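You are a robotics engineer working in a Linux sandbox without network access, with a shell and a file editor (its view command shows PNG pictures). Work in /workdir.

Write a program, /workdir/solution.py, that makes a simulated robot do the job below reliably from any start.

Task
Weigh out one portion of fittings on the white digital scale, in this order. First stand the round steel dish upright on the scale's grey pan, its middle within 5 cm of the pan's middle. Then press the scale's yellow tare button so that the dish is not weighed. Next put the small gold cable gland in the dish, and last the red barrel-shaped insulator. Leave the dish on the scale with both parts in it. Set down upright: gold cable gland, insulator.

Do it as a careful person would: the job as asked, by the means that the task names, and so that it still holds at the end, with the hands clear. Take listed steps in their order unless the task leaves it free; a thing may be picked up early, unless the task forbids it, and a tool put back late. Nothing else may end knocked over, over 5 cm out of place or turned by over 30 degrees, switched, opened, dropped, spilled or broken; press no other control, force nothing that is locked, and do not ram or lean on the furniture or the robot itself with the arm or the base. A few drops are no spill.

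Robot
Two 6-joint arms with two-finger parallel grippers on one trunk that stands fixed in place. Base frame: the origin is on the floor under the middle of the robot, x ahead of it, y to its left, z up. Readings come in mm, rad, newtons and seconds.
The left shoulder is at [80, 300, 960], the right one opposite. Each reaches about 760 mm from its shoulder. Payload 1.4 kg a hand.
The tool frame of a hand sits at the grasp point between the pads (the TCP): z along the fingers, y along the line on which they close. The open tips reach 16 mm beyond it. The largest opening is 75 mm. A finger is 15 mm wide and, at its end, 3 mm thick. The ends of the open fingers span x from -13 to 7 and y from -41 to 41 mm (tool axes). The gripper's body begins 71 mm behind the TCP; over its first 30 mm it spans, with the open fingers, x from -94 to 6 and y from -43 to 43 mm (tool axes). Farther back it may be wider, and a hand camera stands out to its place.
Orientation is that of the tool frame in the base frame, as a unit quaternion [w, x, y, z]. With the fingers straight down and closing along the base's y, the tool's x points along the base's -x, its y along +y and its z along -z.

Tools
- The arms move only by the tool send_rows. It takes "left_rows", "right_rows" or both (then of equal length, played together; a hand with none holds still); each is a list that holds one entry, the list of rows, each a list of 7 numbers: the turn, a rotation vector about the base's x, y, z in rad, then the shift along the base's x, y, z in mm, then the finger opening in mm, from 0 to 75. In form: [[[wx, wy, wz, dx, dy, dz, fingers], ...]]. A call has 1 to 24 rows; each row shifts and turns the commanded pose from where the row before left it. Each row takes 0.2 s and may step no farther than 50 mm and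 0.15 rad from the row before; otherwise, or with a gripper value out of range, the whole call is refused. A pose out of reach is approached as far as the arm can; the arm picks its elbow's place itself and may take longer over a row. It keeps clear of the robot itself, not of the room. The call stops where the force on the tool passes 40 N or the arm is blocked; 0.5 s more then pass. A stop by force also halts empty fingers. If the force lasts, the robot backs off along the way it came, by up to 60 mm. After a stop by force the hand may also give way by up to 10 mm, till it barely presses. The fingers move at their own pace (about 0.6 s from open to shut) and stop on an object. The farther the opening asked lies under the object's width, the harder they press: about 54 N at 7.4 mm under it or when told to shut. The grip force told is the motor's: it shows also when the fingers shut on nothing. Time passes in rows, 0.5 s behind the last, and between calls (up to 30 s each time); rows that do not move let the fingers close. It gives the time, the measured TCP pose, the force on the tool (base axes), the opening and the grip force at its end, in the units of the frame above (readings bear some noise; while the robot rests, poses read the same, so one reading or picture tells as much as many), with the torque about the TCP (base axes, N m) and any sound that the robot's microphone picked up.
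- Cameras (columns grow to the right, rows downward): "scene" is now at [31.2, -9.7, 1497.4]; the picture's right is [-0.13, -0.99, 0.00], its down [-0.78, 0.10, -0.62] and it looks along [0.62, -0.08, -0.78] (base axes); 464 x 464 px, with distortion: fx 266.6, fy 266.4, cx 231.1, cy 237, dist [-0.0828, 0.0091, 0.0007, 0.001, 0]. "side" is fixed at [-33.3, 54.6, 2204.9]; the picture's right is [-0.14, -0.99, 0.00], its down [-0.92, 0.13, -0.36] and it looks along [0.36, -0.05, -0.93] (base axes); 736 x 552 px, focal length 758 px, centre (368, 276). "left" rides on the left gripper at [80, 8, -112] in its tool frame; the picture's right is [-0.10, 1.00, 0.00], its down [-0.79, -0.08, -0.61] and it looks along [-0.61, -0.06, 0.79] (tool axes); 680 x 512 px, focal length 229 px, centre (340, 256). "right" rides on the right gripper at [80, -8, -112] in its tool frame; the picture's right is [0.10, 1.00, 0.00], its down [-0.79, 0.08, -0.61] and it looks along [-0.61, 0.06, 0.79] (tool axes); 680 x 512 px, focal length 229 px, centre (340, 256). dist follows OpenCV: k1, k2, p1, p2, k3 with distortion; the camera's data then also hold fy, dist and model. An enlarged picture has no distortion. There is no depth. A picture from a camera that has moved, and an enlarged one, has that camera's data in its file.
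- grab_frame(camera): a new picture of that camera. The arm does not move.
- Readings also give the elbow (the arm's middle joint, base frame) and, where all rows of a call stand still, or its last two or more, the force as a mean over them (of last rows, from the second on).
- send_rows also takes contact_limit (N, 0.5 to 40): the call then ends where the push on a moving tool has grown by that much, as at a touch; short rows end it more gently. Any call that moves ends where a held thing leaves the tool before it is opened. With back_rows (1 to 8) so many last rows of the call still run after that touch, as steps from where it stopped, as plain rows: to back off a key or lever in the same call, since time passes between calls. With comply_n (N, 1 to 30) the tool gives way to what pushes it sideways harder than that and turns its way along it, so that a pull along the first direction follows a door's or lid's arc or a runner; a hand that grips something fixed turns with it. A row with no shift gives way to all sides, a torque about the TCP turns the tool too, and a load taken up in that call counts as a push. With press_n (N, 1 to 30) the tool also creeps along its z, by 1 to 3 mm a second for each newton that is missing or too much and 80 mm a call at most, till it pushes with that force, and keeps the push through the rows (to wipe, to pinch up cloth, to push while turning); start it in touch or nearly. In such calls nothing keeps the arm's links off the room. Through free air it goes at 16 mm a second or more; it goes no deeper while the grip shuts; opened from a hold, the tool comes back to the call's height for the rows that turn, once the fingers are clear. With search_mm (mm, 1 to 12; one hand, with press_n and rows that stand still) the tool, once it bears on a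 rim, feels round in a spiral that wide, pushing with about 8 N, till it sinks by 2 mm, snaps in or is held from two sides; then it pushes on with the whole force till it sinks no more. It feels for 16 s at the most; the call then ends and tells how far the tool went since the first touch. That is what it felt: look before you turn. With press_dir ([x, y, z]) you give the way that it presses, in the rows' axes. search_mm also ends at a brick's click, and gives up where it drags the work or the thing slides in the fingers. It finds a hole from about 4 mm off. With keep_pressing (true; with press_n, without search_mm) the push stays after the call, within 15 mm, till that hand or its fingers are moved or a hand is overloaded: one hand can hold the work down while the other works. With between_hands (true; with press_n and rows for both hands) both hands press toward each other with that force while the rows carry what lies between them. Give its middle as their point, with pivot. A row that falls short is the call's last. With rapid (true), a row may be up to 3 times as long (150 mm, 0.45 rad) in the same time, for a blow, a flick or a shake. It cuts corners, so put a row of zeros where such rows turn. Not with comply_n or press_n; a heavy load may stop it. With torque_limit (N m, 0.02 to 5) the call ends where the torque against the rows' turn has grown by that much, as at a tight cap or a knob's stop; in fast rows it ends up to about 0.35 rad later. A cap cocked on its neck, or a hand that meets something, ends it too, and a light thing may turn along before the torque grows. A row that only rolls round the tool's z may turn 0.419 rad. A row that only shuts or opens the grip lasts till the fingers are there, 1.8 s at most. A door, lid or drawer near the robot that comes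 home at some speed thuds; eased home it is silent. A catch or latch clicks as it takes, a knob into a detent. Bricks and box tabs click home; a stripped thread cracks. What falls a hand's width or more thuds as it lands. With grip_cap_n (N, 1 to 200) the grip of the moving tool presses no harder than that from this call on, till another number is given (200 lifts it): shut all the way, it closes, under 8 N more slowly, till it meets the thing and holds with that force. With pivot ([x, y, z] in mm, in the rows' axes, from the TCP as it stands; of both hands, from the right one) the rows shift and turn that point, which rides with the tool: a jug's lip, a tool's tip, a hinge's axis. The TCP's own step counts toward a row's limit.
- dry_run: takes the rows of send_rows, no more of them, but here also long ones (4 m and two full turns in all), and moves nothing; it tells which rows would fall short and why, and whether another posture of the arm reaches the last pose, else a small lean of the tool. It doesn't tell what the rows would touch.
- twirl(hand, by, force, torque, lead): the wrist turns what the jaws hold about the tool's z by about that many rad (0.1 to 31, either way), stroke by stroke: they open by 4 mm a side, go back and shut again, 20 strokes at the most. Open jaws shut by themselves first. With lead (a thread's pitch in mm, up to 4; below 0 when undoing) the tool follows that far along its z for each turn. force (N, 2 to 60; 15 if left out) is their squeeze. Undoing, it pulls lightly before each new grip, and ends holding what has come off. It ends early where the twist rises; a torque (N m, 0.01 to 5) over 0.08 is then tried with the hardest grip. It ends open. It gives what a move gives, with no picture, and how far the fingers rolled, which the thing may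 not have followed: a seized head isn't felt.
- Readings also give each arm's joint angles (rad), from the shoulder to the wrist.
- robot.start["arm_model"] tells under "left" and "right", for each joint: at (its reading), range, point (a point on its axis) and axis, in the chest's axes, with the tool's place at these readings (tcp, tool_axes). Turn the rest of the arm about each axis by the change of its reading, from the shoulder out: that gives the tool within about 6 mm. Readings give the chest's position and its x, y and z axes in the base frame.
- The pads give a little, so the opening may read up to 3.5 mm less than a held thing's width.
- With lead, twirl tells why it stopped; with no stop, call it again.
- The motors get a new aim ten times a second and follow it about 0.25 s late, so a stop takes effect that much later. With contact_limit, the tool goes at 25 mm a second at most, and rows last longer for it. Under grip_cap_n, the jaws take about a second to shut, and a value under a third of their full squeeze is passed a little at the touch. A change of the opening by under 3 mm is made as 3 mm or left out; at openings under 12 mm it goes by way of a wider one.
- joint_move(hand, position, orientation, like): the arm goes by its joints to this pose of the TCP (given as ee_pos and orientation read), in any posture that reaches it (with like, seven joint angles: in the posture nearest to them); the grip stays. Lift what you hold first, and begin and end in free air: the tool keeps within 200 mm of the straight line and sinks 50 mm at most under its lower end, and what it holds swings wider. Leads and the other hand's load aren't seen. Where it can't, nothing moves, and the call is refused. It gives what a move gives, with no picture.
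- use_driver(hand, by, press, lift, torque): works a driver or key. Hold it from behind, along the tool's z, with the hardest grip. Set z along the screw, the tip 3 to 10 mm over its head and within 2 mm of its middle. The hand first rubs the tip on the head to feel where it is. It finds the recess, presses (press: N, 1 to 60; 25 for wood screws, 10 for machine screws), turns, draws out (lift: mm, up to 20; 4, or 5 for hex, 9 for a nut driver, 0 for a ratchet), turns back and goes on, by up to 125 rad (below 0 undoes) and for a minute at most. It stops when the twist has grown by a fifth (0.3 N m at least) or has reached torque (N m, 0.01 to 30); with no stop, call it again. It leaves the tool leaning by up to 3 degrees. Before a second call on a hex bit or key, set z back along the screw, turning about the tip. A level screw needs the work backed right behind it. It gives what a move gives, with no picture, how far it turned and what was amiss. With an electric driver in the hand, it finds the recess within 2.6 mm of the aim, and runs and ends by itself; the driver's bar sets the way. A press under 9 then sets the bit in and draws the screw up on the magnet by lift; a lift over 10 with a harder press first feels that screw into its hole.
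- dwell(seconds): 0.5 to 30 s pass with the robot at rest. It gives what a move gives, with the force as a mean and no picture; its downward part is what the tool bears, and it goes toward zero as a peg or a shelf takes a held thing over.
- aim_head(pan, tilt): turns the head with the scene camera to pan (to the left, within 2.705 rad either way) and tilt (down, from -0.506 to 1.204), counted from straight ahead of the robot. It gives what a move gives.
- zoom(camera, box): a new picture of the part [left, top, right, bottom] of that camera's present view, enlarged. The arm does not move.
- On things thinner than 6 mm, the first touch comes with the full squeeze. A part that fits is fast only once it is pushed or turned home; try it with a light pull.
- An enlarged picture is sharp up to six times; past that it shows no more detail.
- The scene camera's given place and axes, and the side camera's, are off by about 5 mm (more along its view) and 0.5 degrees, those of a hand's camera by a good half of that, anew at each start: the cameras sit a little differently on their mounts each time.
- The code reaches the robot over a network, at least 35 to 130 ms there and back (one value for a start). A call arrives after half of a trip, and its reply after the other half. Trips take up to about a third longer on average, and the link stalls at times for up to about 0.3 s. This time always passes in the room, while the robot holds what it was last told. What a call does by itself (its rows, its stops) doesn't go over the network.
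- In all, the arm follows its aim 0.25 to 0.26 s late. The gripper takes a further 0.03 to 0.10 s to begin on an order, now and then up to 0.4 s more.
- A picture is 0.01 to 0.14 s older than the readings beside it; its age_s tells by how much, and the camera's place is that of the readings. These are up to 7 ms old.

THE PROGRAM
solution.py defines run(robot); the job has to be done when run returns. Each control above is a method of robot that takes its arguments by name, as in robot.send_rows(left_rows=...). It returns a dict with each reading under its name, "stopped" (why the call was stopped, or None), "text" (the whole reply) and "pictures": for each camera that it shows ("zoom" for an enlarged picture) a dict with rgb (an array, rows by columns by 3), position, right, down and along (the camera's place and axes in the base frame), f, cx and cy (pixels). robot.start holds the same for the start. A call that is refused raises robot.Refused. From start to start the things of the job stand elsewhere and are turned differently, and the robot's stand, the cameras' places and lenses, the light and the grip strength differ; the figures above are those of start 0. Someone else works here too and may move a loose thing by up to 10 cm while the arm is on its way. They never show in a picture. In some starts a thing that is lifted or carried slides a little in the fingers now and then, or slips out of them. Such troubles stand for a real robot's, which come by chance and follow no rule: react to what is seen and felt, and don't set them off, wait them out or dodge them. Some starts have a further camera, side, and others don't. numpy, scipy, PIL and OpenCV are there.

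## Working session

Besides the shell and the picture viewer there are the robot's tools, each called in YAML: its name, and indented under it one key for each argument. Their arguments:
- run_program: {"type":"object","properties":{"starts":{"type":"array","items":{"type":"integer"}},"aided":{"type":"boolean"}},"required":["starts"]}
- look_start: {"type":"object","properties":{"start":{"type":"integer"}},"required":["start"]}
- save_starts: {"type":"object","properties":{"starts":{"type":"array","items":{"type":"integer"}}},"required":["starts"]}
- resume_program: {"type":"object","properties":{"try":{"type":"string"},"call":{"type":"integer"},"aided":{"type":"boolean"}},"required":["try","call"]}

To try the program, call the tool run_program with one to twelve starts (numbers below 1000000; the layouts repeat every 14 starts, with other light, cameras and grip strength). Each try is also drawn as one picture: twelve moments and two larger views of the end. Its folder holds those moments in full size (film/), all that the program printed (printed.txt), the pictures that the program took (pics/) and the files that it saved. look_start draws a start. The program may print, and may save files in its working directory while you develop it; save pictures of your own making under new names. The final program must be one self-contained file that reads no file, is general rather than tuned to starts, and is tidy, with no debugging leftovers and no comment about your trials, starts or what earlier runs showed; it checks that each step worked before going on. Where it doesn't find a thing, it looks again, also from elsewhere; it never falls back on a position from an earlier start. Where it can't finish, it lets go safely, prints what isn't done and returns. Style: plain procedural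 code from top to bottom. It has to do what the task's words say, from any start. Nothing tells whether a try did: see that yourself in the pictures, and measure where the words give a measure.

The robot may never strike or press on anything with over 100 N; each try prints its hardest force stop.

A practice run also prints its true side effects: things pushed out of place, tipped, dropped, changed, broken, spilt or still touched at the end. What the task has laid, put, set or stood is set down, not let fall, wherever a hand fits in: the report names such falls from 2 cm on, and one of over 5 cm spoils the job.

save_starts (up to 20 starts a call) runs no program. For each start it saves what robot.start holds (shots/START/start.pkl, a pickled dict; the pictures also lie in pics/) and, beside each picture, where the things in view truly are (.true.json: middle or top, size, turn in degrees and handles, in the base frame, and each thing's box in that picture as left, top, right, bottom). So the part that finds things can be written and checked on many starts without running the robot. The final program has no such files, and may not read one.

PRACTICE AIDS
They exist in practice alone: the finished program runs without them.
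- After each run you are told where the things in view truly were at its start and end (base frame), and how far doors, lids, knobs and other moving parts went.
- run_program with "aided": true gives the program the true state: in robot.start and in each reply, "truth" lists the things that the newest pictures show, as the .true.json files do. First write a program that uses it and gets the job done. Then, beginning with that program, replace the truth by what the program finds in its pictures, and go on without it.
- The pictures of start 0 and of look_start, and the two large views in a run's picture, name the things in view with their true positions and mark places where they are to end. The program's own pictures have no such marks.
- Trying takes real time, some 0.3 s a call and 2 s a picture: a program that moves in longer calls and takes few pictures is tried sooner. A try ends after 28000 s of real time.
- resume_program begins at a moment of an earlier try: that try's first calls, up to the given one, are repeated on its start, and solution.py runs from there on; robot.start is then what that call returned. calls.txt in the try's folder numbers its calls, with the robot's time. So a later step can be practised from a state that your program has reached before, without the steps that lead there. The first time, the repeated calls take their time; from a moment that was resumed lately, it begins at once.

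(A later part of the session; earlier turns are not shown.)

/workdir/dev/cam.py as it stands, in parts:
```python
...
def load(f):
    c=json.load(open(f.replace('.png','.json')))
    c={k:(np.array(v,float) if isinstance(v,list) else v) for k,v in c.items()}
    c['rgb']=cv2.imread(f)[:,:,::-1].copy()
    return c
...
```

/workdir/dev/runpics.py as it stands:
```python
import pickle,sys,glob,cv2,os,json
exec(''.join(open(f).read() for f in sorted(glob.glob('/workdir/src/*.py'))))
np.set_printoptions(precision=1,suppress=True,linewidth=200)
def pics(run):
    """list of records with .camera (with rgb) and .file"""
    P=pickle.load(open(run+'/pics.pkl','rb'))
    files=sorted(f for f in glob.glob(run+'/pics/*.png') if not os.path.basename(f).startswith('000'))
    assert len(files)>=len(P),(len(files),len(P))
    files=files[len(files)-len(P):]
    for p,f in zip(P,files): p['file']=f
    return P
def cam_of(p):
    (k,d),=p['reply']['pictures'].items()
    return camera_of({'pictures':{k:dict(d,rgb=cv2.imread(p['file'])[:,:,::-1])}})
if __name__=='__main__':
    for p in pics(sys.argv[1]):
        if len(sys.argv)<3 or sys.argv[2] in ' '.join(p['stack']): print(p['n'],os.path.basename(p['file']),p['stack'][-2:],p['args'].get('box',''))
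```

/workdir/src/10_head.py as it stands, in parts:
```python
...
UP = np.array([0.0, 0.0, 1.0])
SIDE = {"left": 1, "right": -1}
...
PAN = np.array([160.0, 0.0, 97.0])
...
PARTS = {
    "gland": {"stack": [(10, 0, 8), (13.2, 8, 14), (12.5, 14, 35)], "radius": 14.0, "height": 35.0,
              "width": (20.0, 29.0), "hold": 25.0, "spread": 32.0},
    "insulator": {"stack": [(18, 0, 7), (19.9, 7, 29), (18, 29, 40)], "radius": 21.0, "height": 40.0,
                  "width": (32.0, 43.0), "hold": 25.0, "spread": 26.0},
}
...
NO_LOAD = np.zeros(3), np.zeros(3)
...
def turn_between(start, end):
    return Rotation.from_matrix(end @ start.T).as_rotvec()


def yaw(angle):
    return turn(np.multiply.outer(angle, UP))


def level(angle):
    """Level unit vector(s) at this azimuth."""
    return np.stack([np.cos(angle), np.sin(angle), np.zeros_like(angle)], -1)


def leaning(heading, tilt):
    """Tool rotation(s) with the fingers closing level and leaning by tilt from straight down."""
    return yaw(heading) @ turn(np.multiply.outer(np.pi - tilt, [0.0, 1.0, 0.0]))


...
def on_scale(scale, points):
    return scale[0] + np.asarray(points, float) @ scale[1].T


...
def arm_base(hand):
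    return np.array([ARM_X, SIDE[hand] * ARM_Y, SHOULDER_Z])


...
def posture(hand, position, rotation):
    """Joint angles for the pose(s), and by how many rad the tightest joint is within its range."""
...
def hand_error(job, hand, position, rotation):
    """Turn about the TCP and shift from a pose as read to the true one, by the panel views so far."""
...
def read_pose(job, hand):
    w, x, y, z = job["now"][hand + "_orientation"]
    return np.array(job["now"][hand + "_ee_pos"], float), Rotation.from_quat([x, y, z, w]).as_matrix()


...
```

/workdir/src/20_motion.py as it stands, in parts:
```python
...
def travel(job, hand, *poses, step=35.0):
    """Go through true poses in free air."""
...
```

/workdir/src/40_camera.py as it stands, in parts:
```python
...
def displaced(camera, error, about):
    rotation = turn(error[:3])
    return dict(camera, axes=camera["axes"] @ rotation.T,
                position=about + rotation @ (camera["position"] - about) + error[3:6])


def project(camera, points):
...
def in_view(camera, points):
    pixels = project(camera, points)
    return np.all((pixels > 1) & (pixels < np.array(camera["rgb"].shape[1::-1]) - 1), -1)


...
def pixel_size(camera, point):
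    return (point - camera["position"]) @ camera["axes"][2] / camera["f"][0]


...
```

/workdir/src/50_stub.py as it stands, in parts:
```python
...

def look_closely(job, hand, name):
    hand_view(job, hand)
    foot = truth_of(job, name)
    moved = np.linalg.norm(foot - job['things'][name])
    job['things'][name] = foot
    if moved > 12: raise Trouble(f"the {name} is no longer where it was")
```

View /workdir/dev/m1.png

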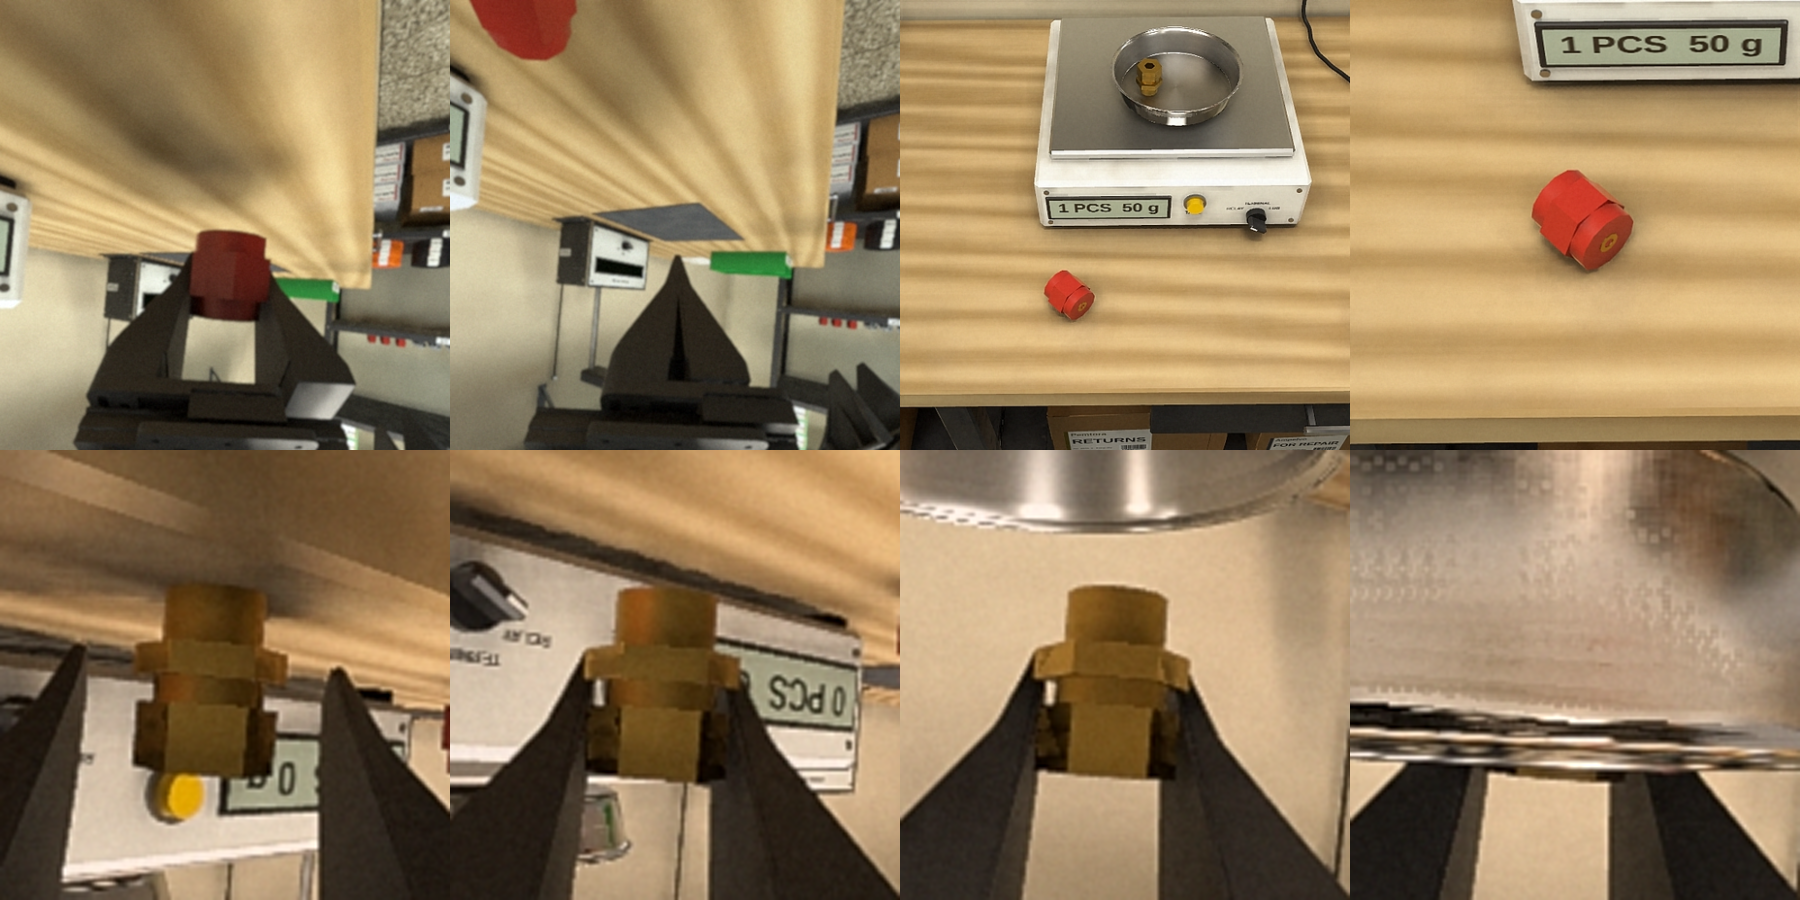

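```bash
cd /workdir && export OMP_NUM_THREADS=1 OPENBLAS_NUM_THREADS=1; cat > dev/inhand.py <<'EOF'
exec(open('/workdir/dev/runpics.py').read().split("if __name__")[0])
KEY = {'dish': 'steel parts dish', 'gland': 'gold cable gland', 'insulator': 'busbar insulator'}
def show(run,name):
    M=pickle.load(open(run+'/moves.pkl','rb')); job=pics(run)[-1]['job']
    for m in M:
        if m['load'][0][2]>0 and any(s.endswith(name) for s in m['stack']):
            T=m['truth']; S=np.array(T['counting scale pan']['top'])-PAN
            c=on_scale(job['scale'],np.array(T[KEY[name]]['centre'])-S); p,R=m['true']; h=m['hand']
            r=read_pose({'now':m['now']},h)
            print(m['n'],'off',c-p,'tilt',T[KEY[name]]['tilt'],'model err',p-r[0],np.degrees(turn_between(r[1],R)),'q',np.round(np.array(m['now'][h+'_joint angles'])*57.3),'mine',np.round(posture(h,*r)[0]*57.3))
if __name__=='__main__': show(sys.argv[1],sys.argv[2])
EOF
python3 dev/inhand.py runs/007_start12 gland; echo;  python3 dev/inhand.py runs/007_start7 gland; echo; python3 dev/inhand.py runs/007_start6 insulator; grep -A3 -B3 "out of reach" runs/007_start12/log.txt | head -4 | cut -c150-600; grep -E "views" runs/007_start12/log.txt | sed -n '4,22p' | cut -c1-120
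```

```text
108 off [-1.   0.1 -7.4] tilt 1 model err [ 0.3 -0.4 14.7] [-0.7 -6.1  1.1] q [ 12.   1.   0. 131.   3.  67. -15.] mine [ 12.   1. 117.   3. -23. -15.]
111 off [ 0.8  0.4 -8.3] tilt 6 model err [-3.3  3.1 16.4] [-0.1 -5.5  1. ] q [22. 39.  0. 51. 39. 86.  0.] mine [22. 39. 37. 39. -4.  0.]
112 off [ 10.8   4.5 -14. ] tilt 6 model err [-4.   3.4 16.3] [-0.1 -5.4  1. ] q [23. 51.  0. 29. 48. 89.  2.] mine [23. 51. 16. 48. -1.  2.]
115 off [ 10.6   4.6 -14.8] tilt 5 model err [-3.9  3.5 16.2] [-0.1 -5.4  1. ] q [23. 56.  0. 28. 44. 89.  2.] mine [23. 55. 15. 44. -2.  2.]
116 off [ 14.    5.5 -15.7] tilt 5 model err [-4.2  3.5 16.2] [-0.1 -5.4  1. ] q [23. 62.  0. 19. 47. 89.  2.] mine [23. 62.  6. 46. -1.  2.]
117 off [ 14.    5.5 -15.8] tilt 5 model err [-4.2  3.5 16.2] [-0.1 -5.4  1. ] q [23. 62.  0. 19. 47. 89.  2.] mine [23. 62.  6. 46. -1.  2.]
118 off [ 13.6   5.2 -15.1] tilt 4 model err [-4.   3.6 16.1] [-0.1 -5.4  1. ] q [23. 62.  0. 20. 46. 89.  2.] mine [23. 62.  6. 46. -1.  2.]
119 off [ 13.5   5.4 -15.8] tilt 4 model err [-4.1  3.5 16.1] [-0.1 -5.4  1. ] q [23. 62.  0. 20. 46. 89.  2.] mine [23. 63.  5. 47. -1.  2.]

108 off [-1.5  0.1 -8.1] tilt 1 model err [-1.9 -5.5 -2.7] [-2.5 -0.2  0.7] q [ 40.  -3.   0. 135.  -6. 101.  10.] mine [ 40.  -3. 121.  -6.  11.  10.]
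111 off [-3.3  1.2 -7.8] tilt 3 model err [-2.8 -2.7 -3.7] [-2.4  0.   0.6] q [30. 21.  0. 78. 24. 94.  5.] mine [30. 21. 65. 24.  4.  5.]
112 off [-2.8  0.8 -8.7] tilt 4 model err [-3.3 -0.9 -4.3] [-2.3  0.2  0.6] q [25. 50.  0. 30. 41. 90.  2.] mine [25. 50. 17. 41. -0.  2.]
115 off [-2.7  0.9 -8.9] tilt 3 model err [-3.5 -0.8 -4.3] [-2.3  0.1  0.6] q [25. 55.  0. 29. 38. 90.  2.] mine [25. 55. 16. 38. -0.  2.]
116 off [-2.6  0.9 -9.2] tilt 3 model err [-3.6 -0.7 -4.2] [-2.3  0.1  0.6] q [25. 55.  0. 33. 34. 89.  1.] mine [24. 55. 19. 34. -1.  2.]
119 off [-2.9  0.1 -9.1] tilt 2 model err [-3.5 -0.6 -4.3] [-2.3  0.1  0.6] q [24. 55.  0. 36. 31. 89.  2.] mine [24. 55. 23. 31. -1.  2.]
120 off [-2.4  0.7 -9.2] tilt 2 model err [-3.5 -0.7 -4.2] [-2.3  0.1  0.6] q [24. 53.  0. 39. 31. 89.  2.] mine [24. 53. 25. 31. -1.  2.]
121 off [-1.9 -0.3 -7.4] tilt 2 model err [-3.5 -0.7 -4.2] [-2.3  0.1  0.6] q [25. 53.  0. 40. 30. 89.  2.] mine [24. 53. 27. 29. -1.  2.]

134 off [ 1.1 -1.7 -5.1] tilt 0 model err [-0.  -6.2  3.8] [-1.  -2.8  0.7] q [ 39.   4.   0. 123.   9.  88.   2.] mine [ 39.   4. 109.   9.  -2.   2.]
137 off [-0.4  1.2 -4.6] tilt 5 model err [-0.3 -7.2  3.4] [-1.7 -2.5  0.7] q [25. 16.  0. 79. 40. 89.  3.] mine [25. 16. 65. 40. -1.  3.]
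138 off [ 1.1  1.8 -2.8] tilt 5 model err [-1.2 -8.4  2.9] [-2.2 -2.   0.7] q [11. 37.  0. 48. 50. 89.  3.] mine [11. 36. 35. 50. -1.  3.]
141 off [ 0.3  2.  -3.6] tilt 4 model err [-1.3 -8.4  2.8] [-2.2 -2.   0.8] q [11. 36.  0. 59. 41. 89.  3.] mine [11. 36. 45. 42. -1.  3.]
142 off [ 1.1  0.6 -4.3] tilt 4 model err [-1.3 -8.4  2.9] [-2.2 -2.   0.7] q [11. 34.  0. 64. 38. 89.  3.] mine [11. 34. 50. 38. -1.  3.]
145 off [ 0.9  1.1 -4.3] tilt 4 model err [-1.3 -8.4  2.9] [-2.2 -2.   0.7] q [11. 34.  0. 65. 37. 89.  3.] mine [11. 34. 51. 37. -1.  3.]
146 off [ 0.6  1.  -4. ] tilt 5 model err [-1.3 -8.4  2.9] [-2.2 -2.   0.7] q [11. 34.  0. 64. 37. 89.  3.] mine [11. 34. 50. 37. -1.  3.]
147 off [ 0.8  1.3 -3. ] tilt 5 model err [-1.4 -8.4  2.9] [-2.2 -2.   0.7] q [11. 34.  0. 67. 34. 89.  3.] mine [11. 34. 53. 34. -1.  2.]



 approached as far as the arm can: row 3 (row 3: the arm is stretched; short by 10.0 mm and 0.0 rad)']
      < views 3 model [-1.3  4.8  1.2] [  4.1  11.3 -18.3] last [0.9 4.1 1.8] [  9.8  13.4 -14.2]
      < views 3 model [-1.2  4.8  1.2] [  3.6  11.5 -18.2] last [0.9 4.1 1.8] [  9.8  13.4 -14.2]
    < views 3 model [-1.3  4.8  1.2] [  3.3  11.5 -18.2] last [0.9 4.1 1.8] [  9.8  13.4 -14.2]
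    < views 3 model [-1.3  4.8  1.3] [  3.4  11.5 -18.1] last [0.9 4.1 1.8] [  9.8  13.4 -14.2]
    < views 3 model [0.5 5.2 1.2] [  9.   13.4 -18.4] last [0.9 4.1 1.8] [  9.8  13.4 -14.2]
    < views 3 model [0.6 5.2 1.3] [  8.4  14.1 -18.3] last [0.9 4.1 1.8] [  9.8  13.4 -14.2]
    < views 3 model [0.6 5.3 1.2] [  8.3  14.2 -18.3] last [0.9 4.1 1.8] [  9.8  13.4 -14.2]
    < views 1 model [ 0.5 -5.   1.4] [-0.4  4.7 15.4] last [ 0.5 -5.2  1.4] [-1.1  4.8 15.1]
    < views 2 model [ 0.9 -4.2  1.1] [-5.4  7.3 16.9] last [ 0.9 -4.3  1.2] [-6.   7.5 16.4]
    < views 3 model [-0.3 -5.8  1.2] [-0.6  2.6 17.3] last [-0.5 -6.1  1. ] [-2.3  2.3 17.7]
  < views 4 model [ 0.4 -4.2  1. ] [-4.5  6.7 16.3] last [ 0.4 -4.1  1.1] [-4.8  6.5 15.6]
  < views 5 model [ 0.4 -4.2  1.1] [-4.5  6.6 15.8] last [ 0.4 -4.4  1.1] [-5.  6. 15.]
      < views 6 model [-0.7 -6.1  1.2] [ 0.2 -0.2 14.9] last [-0.7 -6.2  0.9] [-0.3 -1.1 15.3]
      < views 7 model [-0.7 -6.1  1.1] [ 0.3 -0.4 14.8] last [-0.7 -6.1  0.8] [-0.2 -1.1 15. ]
    < views 7 model [-0.7 -6.1  1.1] [ 0.4 -0.4 14.6] last [-0.7 -6.1  0.8] [-0.2 -1.1 15. ]
    < views 8 model [-0.7 -6.1  1.1] [ 0.2 -0.6 14.7] last [-0.7 -6.2  1. ] [-0.2 -1.2 14.5]
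    < views 8 model [-0.1 -5.4  1. ] [-4.   3.4 16.3] last [-0.7 -6.2  1. ] [-0.2 -1.2 14.5]
  < views 8 model [-0.1 -5.4  1. ] [-4.1  3.5 16.1] last [-0.7 -6.2  1. ] [-0.2 -1.2 14.5]
      < views 8 model [-6.5 -2.3  0.7] [-10.7 -18.1   9.3] last [-0.7 -6.2  1. ] [-0.2 -1.2 14.5]
```

```bash
cd /workdir && export OMP_NUM_THREADS=1 OPENBLAS_NUM_THREADS=1; cat >> dev/runpics.py <<'EOF'
EOF
python3 - <<'EOF'
s=open('/workdir/dev/runpics.py').read()
s=s.replace("if __name__",'''KEY = {'dish': 'steel parts dish', 'gland': 'gold cable gland', 'insulator': 'busbar insulator'}
def true_cam(p):
    """camera at its estimated true place"""
    c=cam_of(p); job=dict(p['job'],now=p['now']); h=p['args']['camera']
    if h=='scene': return displaced(c,job['head_error'],c['position']) if 'head_error' in job else c
    pose=read_pose(job,h); c=dict(c,position=c['position']+pose[1]@job['mount'][h])
    return displaced(c,hand_error(job,h,*pose),pose[0])
def true_centre(p,name):
    T=p['truth']; S=np.array(T['counting scale pan']['top'])-PAN
    return on_scale(p['job']['scale'],np.array(T[KEY[name]]['centre'])-S)
def circle(c,r,z,n=90): return c+r*level(np.linspace(0,2*np.pi,n))+z*UP
def draw(im,cam,pts,k=1,col=(0,255,0),off=(0,0)):
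    for u,v in (project(cam,pts)-off)*k: cv2.circle(im,(int(u),int(v)),1,col,-1)
if __name__''')
open('/workdir/dev/runpics.py','w').write(s)
exec(s.split("if __name__")[0])
P=[p for p in pics('runs/007_start12') if p['n'] in (110,114,121)]
out=[]
for p in P:
    c=true_cam(p); im=cv2.resize(cv2.imread(p['file']),None,fx=2,fy=2)
    d=true_centre(p,'dish'); draw(im,c,circle(d,73.5,21),2)
    g=true_centre(p,'gland'); draw(im,c,circle(g,10,-17.5,20),2,(255,0,0)); draw(im,c,circle(g,12.5,17.5,20),2,(255,0,0))
    for z in (97,): draw(im,c,on_scale(p['job']['scale'],np.r_[np.linspace([45,-125,z],[45,125,z],40),np.linspace([45,125,z],[275,125,z],40),np.linspace([45,-125,z],[275,-125,z],40)]),2,(0,0,255))
    out.append(im[:700,200:1160])
cv2.imwrite('dev/m1.png',np.hstack(out[1:]))
EOF
```

```text
(no output)
```

View /workdir/dev/m1.png

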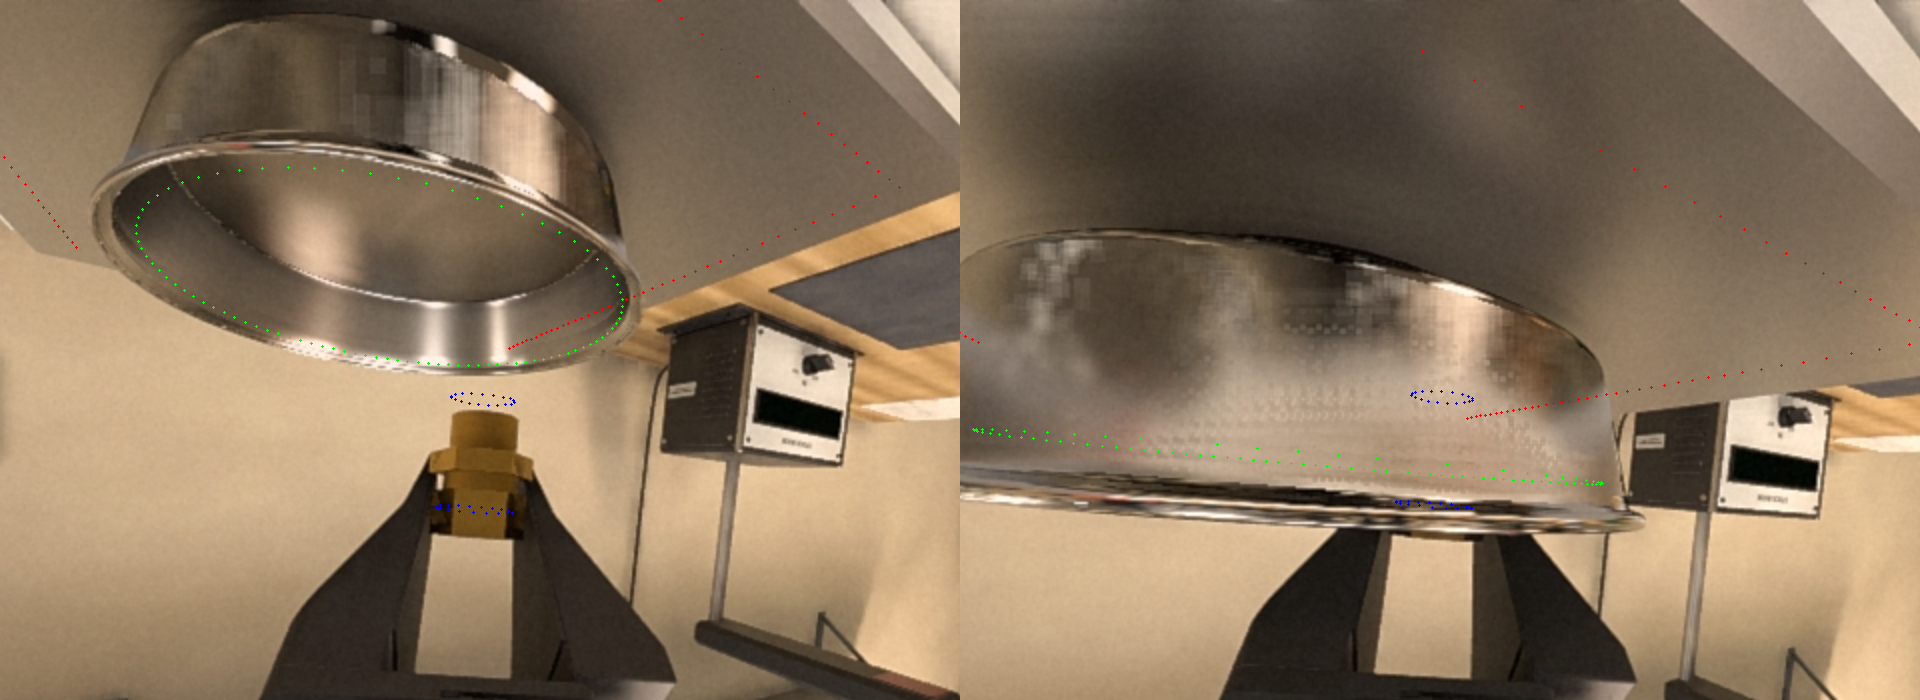

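```bash
cd /workdir && sed -n '105,118p' runs/007_start12/calls.txt | cut -c1-150; cat src/10_head.py src/20_motion.py > solution.py; cat >> solution.py <<'EOF'

import pickle
def run(robot):
    job = {"robot": robot, "now": robot.dwell(seconds=0.5), "views": {hand: [] for hand in SIDE}, "grip": {'right': 0, 'left': 20}, "load": {hand: NO_LOAD for hand in SIDE}}
    job["aim"] = {hand: read_pose(job, hand) for hand in SIDE}
    robot.grab_frame(camera='right')
    h = 'right'; out = []
    def rec():
        r = robot.dwell(seconds=0.5)
        out.append({k: v for k, v in r.items() if k != 'pictures'})
    rec()
    p, R = read_pose(job, h)
    travel(job, h, (p + 120 * UP, R), step=20); rec()
    for sw, z, rs in ((0.42, 1045, list(range(360, 640, 30)) + [610, 620, 625, 630, 620, 600, 570, 540, 500, 450, 400]), (0.1, 1020, [400, 500, 560, 590, 610, 620, 630, 640, 600, 500])):
        for r in rs:
            travel(job, h, (arm_base(h) + r * level(sw) + (z - 960) * UP, leaning(sw, np.radians(50))), step=20); rec()
    pickle.dump(out, open('sweep.pkl', 'wb'))
EOF
```

```text
105 139.5 s dwell
106 139.5 s grab_frame
107 141.1 s send_rows
108 143.1 s send_rows
109 144.1 s dwell
110 144.1 s grab_frame
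111 149.7 s send_rows
112 151.3 s send_rows
113 152.3 s dwell
114 152.4 s grab_frame
115 153.9 s send_rows
116 155.1 s send_rows
117 155.8 s send_rows
118 156.7 s send_rows
```

resume_program:
  try: "007_start12"
  call: 110
  aided: true

```text
start 12: the program ran to its end; ended at 219 s after 67 calls; force stops 0; side effects: gland gold is still touched; picture: runs/008_start12/film.png
truly, at the start (base frame, mm): steel parts dish middle [674.0, 194.0, 881.0], turned -101.0 degrees; counting scale pan top [685.0, -63.0, 957.0], turned -90.0 degrees; counting scale tare button middle [519.0, -88.0, 914.0], slid to -0.0 (shut 0.0, open 4.0); gold cable gland middle [416.0, -170.0, 877.0], turned 71.0 degrees; parts dish top [674.0, 194.0, 874.0], turned -101.0 degrees; busbar insulator middle [452.0, 30.0, 880.0], turned 149.0 degrees; terminal block middle [465.0, -320.0, 885.0], turned -90.0 degrees; terminal block middle [465.0, -370.0, 885.0], turned -90.0 degrees; terminal block middle [465.0, -420.0, 885.0], turned -90.0 degrees; terminal block middle [465.0, -470.0, 885.0], turned -90.0 degrees; article dial middle [515.0, -158.0, 892.0], turned to 0.0 degrees (shut 0.0, open 120.0); store counter second drawer middle [588.0, -325.0, 735.0], slid to 0.0 (shut 0.0, open 360.0); white-tab relay middle [465.0, -543.0, 888.0], turned -90.0 degrees; white-tab relay middle [465.0, -598.0, 888.0], turned -90.0 degrees; ticket printer print button middle [675.0, -500.0, 966.0], slid to -0.0 (shut 0.0, open 4.0); white-tab relay middle [465.0, -653.0, 888.0], turned -90.0 degrees
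truly, at the end (base frame, mm): steel parts dish middle [655.0, -64.0, 978.0], turned -137.0 degrees; counting scale pan top [685.0, -63.0, 957.0], turned -90.0 degrees; counting scale tare button middle [519.0, -88.0, 914.0], slid to -0.0 (shut 0.0, open 4.0); gold cable gland middle [551.0, -247.0, 1029.0], turned 38.0 degrees; parts dish top [655.0, -64.0, 971.0], turned -137.0 degrees; busbar insulator middle [452.0, 30.0, 880.0], turned 149.0 degrees; article dial middle [515.0, -158.0, 892.0], turned to 0.0 degrees (shut 0.0, open 120.0); terminal block middle [465.0, -320.0, 885.0], turned -90.0 degrees; terminal block middle [465.0, -370.0, 885.0], turned -90.0 degrees; terminal block middle [465.0, -420.0, 885.0], turned -90.0 degrees; counting scale middle [675.0, -63.0, 908.0], turned -90.0 degrees; terminal block middle [465.0, -470.0, 885.0], turned -90.0 degrees; ticket printer print button middle [675.0, -500.0, 966.0], slid to -0.0 (shut 0.0, open 4.0); store counter second drawer middle [588.0, -325.0, 735.0], slid to 0.0 (shut 0.0, open 360.0); ticket printer middle [715.0, -500.0, 910.0], turned -90.0 degrees; white-tab relay middle [465.0, -543.0, 888.0], turned -90.0 degrees
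truly, parts that move: counting scale tare button slides from 0 (shut) to 4 (open) mm: -0 at the start, -0 to 2.8 on the way, -0 at the end; article dial turns from 0 (shut) to 120 (open) degrees: 0 at the start, 0 to 0 on the way, 0 at the end; store counter second drawer slides from 0 (shut) to 360 (open) mm: 0 at the start, 0 to 0 on the way, 0 at the end; ticket printer print button slides from 0 (shut) to 4 (open) mm: -0 at the start, -0 to -0 on the way, -0 at the end; booking dial turns from 0 (shut) to 120 (open) degrees: -0 at the start, -0 to -0 on the way, -0 at the end; ticket roll cover turns from 0 (shut) to 95 (open) degrees: -0 at the start, -0 to -0 on the way, -0 at the end
```

```bash
cd /workdir && export OMP_NUM_THREADS=1 OPENBLAS_NUM_THREADS=1; python3 - <<'EOF'
exec(open('/workdir/dev/runpics.py').read().split("if __name__")[0])
S=pickle.load(open('runs/008_start12/sweep.pkl','rb'))
for r in S:
    g=[t for t in r['truth'] if t['name']==KEY['gland']][0]
    p,R=read_pose({'now':r},'right'); q=posture('right',p,R)[0]
    d=np.array(g['centre'])-p
    print(np.round(q*57.3),'off radial frame',yaw(-q[0])@d,'tool',R.T@d,'tilt',g['tilt'],'read tilt %.1f'%np.degrees(np.arccos(-R[2,2])),'yaw-sw %.0f'%(g['yaw']-q[0]*57.3))
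EOF
```

```text
[ 12.   1. 117.   3. -23. -15.] off radial frame [-7.  1.  7.] tool [-1.2  4.6 -8.8] tilt 1 read tilt 49.4 yaw-sw 59
[ 12.  -5.  95.  31. -23. -15.] off radial frame [-7.4  1.4  7.9] tool [-1.9  5.2 -9.4] tilt 3 read tilt 49.7 yaw-sw 59
[ 24. -14. 100.  30.  -0.  -1.] off radial frame [-7.   7.2 10.2] tool [ -3.6   7.2 -11.8] tilt 6 read tilt 50.7 yaw-sw 33
[24. -9. 96. 29. -0. -0.] off radial frame [-7.5  6.4  9.1] tool [ -2.2   6.4 -11.6] tilt 5 read tilt 49.9 yaw-sw 33
[24. -2. 90. 29.  0. -0.] off radial frame [-7.5  8.   9.2] tool [ -2.3   7.9 -11.7] tilt 5 read tilt 50.0 yaw-sw 33
[24.  4. 83. 29.  0. -0.] off radial frame [-7.   8.2  9.2] tool [ -2.5   8.1 -11.4] tilt 5 read tilt 49.9 yaw-sw 33
[24. 11. 75. 29.  0. -0.] off radial frame [-7.3  8.8  9.2] tool [ -2.5   8.7 -11.6] tilt 6 read tilt 50.6 yaw-sw 32
[24. 18. 67. 31.  1. -0.] off radial frame [-7.3  8.1  9.9] tool [ -3.1   8.  -12. ] tilt 6 read tilt 51.0 yaw-sw 32
[24. 25. 56. 34.  1. -0.] off radial frame [-7.8  8.6  8.9] tool [ -2.    8.5 -11.8] tilt 6 read tilt 50.9 yaw-sw 32
[24. 34. 44. 38.  1. -0.] off radial frame [-8.2  8.6  8.4] tool [ -1.4   8.5 -11.7] tilt 6 read tilt 51.0 yaw-sw 32
[24. 45. 24. 46.  1.  0.] off radial frame [-1.1  8.5  4.1] tool [-2.5  8.5 -3.5] tilt 5 read tilt 51.0 yaw-sw 32
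[24. 50. 15. 50.  1.  0.] off radial frame [3.7 7.5 2.1] tool [-4.   7.6  1.5] tilt 5 read tilt 51.3 yaw-sw 33
[24. 50. 15. 50.  1.  0.] off radial frame [3.7 7.5 2.1] tool [-4.   7.6  1.5] tilt 5 read tilt 51.3 yaw-sw 33
[24. 50. 15. 50.  1.  0.] off radial frame [3.7 7.5 2.1] tool [-4.   7.6  1.5] tilt 5 read tilt 51.3 yaw-sw 33
[24. 50. 15. 50.  1.  0.] off radial frame [3.7 7.5 2.1] tool [-4.   7.6  1.5] tilt 5 read tilt 51.3 yaw-sw 33
[24. 50. 15. 50.  1.  0.] off radial frame [3.7 7.5 2.1] tool [-4.   7.6  1.5] tilt 5 read tilt 51.3 yaw-sw 33
[24. 50. 15. 50.  1.  0.] off radial frame [3.7 7.5 2.1] tool [-4.   7.6  1.5] tilt 5 read tilt 51.3 yaw-sw 33
[24. 47. 22. 48.  1. -0.] off radial frame [-0.2  7.9  3.8] tool [-2.7  7.8 -2.7] tilt 4 read tilt 48.9 yaw-sw 33
[24. 35. 42. 39. -0. -0.] off radial frame [-7.8  6.8  7.9] tool [ -1.1   6.8 -11. ] tilt 5 read tilt 50.0 yaw-sw 33
[24. 27. 55. 35. -0. -0.] off radial frame [-7.2  5.9  8.8] tool [ -2.1   5.9 -11.2] tilt 5 read tilt 49.8 yaw-sw 33
[24. 17. 69. 31. -0. -0.] off radial frame [-7.6  6.5  9.3] tool [ -2.3   6.5 -11.8] tilt 5 read tilt 49.9 yaw-sw 32
[24.  6. 82. 29. -0. -1.] off radial frame [-7.1  6.3 10.1] tool [ -3.2   6.3 -11.9] tilt 5 read tilt 50.2 yaw-sw 33
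[24. -5. 93. 28. -0. -1.] off radial frame [-8.1  6.5 10. ] tool [ -2.8   6.5 -12.5] tilt 6 read tilt 50.9 yaw-sw 33
[ 7. -5. 98. 24.  1. -0.] off radial frame [-9.5  3.  10.5] tool [ -1.9   2.8 -14.1] tilt 5 read tilt 50.1 yaw-sw 31
[ 6. 15. 75. 25.  1. -0.] off radial frame [-10.6   2.3  10.5] tool [ -1.4   2.  -14.9] tilt 5 read tilt 50.7 yaw-sw 32
[ 6. 30. 55. 31.  1.  0.] off radial frame [-10.4   2.3   9.5] tool [ -0.8   2.  -14.1] tilt 9 read tilt 50.7 yaw-sw 32
[ 6. 39. 41. 36.  1.  0.] off radial frame [-8.7  2.6  8.4] tool [ -1.    2.4 -12.1] tilt 9 read tilt 50.8 yaw-sw 32
[ 6. 46. 28. 41.  1.  0.] off radial frame [-2.3  4.4  4.5] tool [-2.   4.3 -4.7] tilt 9 read tilt 51.0 yaw-sw 32
[ 6. 52. 17. 46.  1.  0.] off radial frame [2.2 5.3 2.2] tool [-3.1  5.3  0.2] tilt 8 read tilt 51.1 yaw-sw 32
[ 6. 53. 15. 47.  1.  0.] off radial frame [3.9 4.8 2.2] tool [-4.2  4.8  1.6] tilt 9 read tilt 51.2 yaw-sw 32
[ 6. 53. 15. 47.  1.  0.] off radial frame [3.9 4.8 2.2] tool [-4.2  4.8  1.6] tilt 9 read tilt 51.2 yaw-sw 32
[ 6. 44. 34. 39.  1.  0.] off radial frame [-4.8  3.3  6.2] tool [-1.7  3.2 -7.7] tilt 7 read tilt 49.8 yaw-sw 32
[ 6. 17. 74. 25.  1. -0.] off radial frame [-10.3   0.8   9.8] tool [ -0.9   0.7 -14.2] tilt 8 read tilt 49.9 yaw-sw 32
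```

```bash
cd /workdir && export OMP_NUM_THREADS=1 OPENBLAS_NUM_THREADS=1; cat > dev/colour.py <<'EOF'
exec(open('/workdir/dev/runpics.py').read().split("if __name__")[0])
import matplotlib; matplotlib.use('Agg')
EOF
cat > dev/colour.py <<'EOF'
exec(open('/workdir/dev/runpics.py').read().split("if __name__")[0])
def sil(cam,foot,stack,grow):
    m=np.zeros(cam['rgb'].shape[:2],np.uint8)
    for r,a,b in stack:
        pts=project(cam,np.r_[circle(foot,r+grow,a-grow,24),circle(foot,r+grow,b+grow,24)])
        cv2.fillConvexPoly(m,cv2.convexHull(np.round(pts-0.5).astype(np.int32)),1)
    return m>0
rows=[]
for run in sorted(glob.glob('runs/00[67]*')):
    seen=set()
    for p in pics(run):
        if 'put_part:gland' not in p['stack']: continue
        kind='head' if p['args']['camera']=='scene' else 'hand'
        if kind=='hand' and not any('look_closely' in s for s in p['stack']): continue
        if kind=='head' and p['args']['box'][2]-p['args']['box'][0]>100: continue
        c=true_cam(p); f=true_centre(p,'gland')-17.5*UP
        key=kind+('-dish' if f[2]>900 else '')
        if key in seen or not in_view(c,f) or f[2]<800: continue
        seen.add(key)
        st=PARTS['gland']['stack']; a=sil(c,f,st,-3); b=sil(c,f,st,14)&~sil(c,f,st,3)
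        x=cv2.GaussianBlur(c['rgb'].astype(np.float32),(0,0),0.8); R,G,B=x[...,0]+5,x[...,1],x[...,2]
        a&=R>45
        s=1-B/R; g=G/R
        print(run[-8:],key.ljust(9),'fg s',(np.percentile(s[a],[3,20,50,97])*100).astype(int),'g',(np.percentile(g[a],[3,50,97])*100).astype(int),'R',int(np.median(R[a])),'| bg s',(np.percentile(s[b],[3,50,80,97])*100).astype(int),'g',(np.percentile(g[b],[50])*100).astype(int),'R',int(np.median(R[b])))
        u,v=project(c,f+17*UP).astype(int); h=int(32/pixel_size(c,f))
        im=np.pad(np.concatenate([c['rgb'][...,::-1],np.clip(s*255,0,255).astype(np.uint8)[...,None]],-1),((h,h),(h,h),(0,0)))[v:v+2*h,u:u+2*h]
        im=cv2.resize(im,(140,140)); rows.append(np.vstack([im[...,:3],np.repeat(im[...,3:],3,-1)]))
while len(rows)%13: rows.append(rows[0]*0)
cv2.imwrite('dev/m1.png',np.vstack([np.hstack(rows[i:i+13]) for i in range(0,len(rows),13)]))
EOF
python3 dev/colour.py
```

```text
6_start1 head      fg s [69 73 82 88] g [58 62 73] R 145 | bg s [42 47 50 55] g [78] R 160
6_start1 hand      fg s [63 83 86 93] g [58 61 76] R 127 | bg s [12 46 49 52] g [78] R 127
6_start1 head-dish fg s [64 70 72 91] g [58 71 74] R 154 | bg s [14 23 36 69] g [87] R 121
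7_start0 head      fg s [62 66 70 90] g [55 70 78] R 172 | bg s [35 39 44 50] g [82] R 224
7_start0 hand      fg s [61 70 79 91] g [63 70 81] R 89 | bg s [10 40 47 49] g [83] R 137
7_start0 head-dish fg s [65 66 68 86] g [63 75 77] R 164 | bg s [ 4 13 36 64] g [91] R 136
_start12 head      fg s [66 70 74 86] g [59 67 75] R 157 | bg s [40 44 48 50] g [80] R 198
_start12 hand      fg s [70 80 84 93] g [54 60 68] R 106 | bg s [25 52 55 58] g [73] R 178
_start12 head-dish fg s [14 18 28 96] g [51 82 90] R 69 | bg s [13 31 39 50] g [82] R 71
7_start2 head      fg s [66 69 74 94] g [47 68 75] R 130 | bg s [38 41 44 46] g [82] R 184
7_start2 hand      fg s [60 81 84 92] g [61 64 80] R 118 | bg s [30 38 41 46] g [84] R 150
7_start2 head-dish fg s [62 66 69 89] g [61 73 78] R 151 | bg s [ 2 16 30 66] g [91] R 117
7_start3 head      fg s [70 73 81 94] g [48 62 72] R 144 | bg s [44 48 51 53] g [77] R 196
7_start3 hand      fg s [65 83 87 94] g [58 62 76] R 105 | bg s [14 49 52 55] g [77] R 135
7_start3 head-dish fg s [69 72 75 91] g [57 68 71] R 132 | bg s [17 28 36 56] g [84] R 114
7_start4 head      fg s [66 70 72 91] g [57 71 73] R 150 | bg s [42 47 51 55] g [77] R 181
7_start4 hand      fg s [70 82 87 94] g [54 58 69] R 104 | bg s [32 48 52 56] g [75] R 127
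7_start4 head-dish fg s [63 71 73 89] g [59 69 73] R 133 | bg s [14 23 41 70] g [85] R 106
7_start5 head      fg s [65 69 84 90] g [57 60 76] R 136 | bg s [42 45 47 48] g [78] R 173
7_start5 hand      fg s [62 78 84 91] g [59 63 78] R 144 | bg s [ 9 44 46 49] g [80] R 170
7_start5 head-dish fg s [69 71 74 89] g [59 70 73] R 135 | bg s [13 22 37 69] g [87] R 116
7_start6 head      fg s [68 72 74 95] g [47 69 74] R 161 | bg s [44 46 50 52] g [79] R 208
7_start6 hand      fg s [68 81 89 94] g [55 58 72] R 113 | bg s [20 53 56 58] g [74] R 150
7_start6 head-dish fg s [71 72 74 89] g [60 70 72] R 141 | bg s [ 6 39 48 59] g [80] R 126
7_start7 head      fg s [67 71 72 90] g [54 72 75] R 162 | bg s [41 45 47 49] g [80] R 204
7_start7 hand      fg s [63 81 84 92] g [60 64 77] R 119 | bg s [37 45 48 51] g [82] R 159
7_start7 head-dish fg s [66 71 73 91] g [59 71 74] R 127 | bg s [15 26 34 56] g [87] R 105
```

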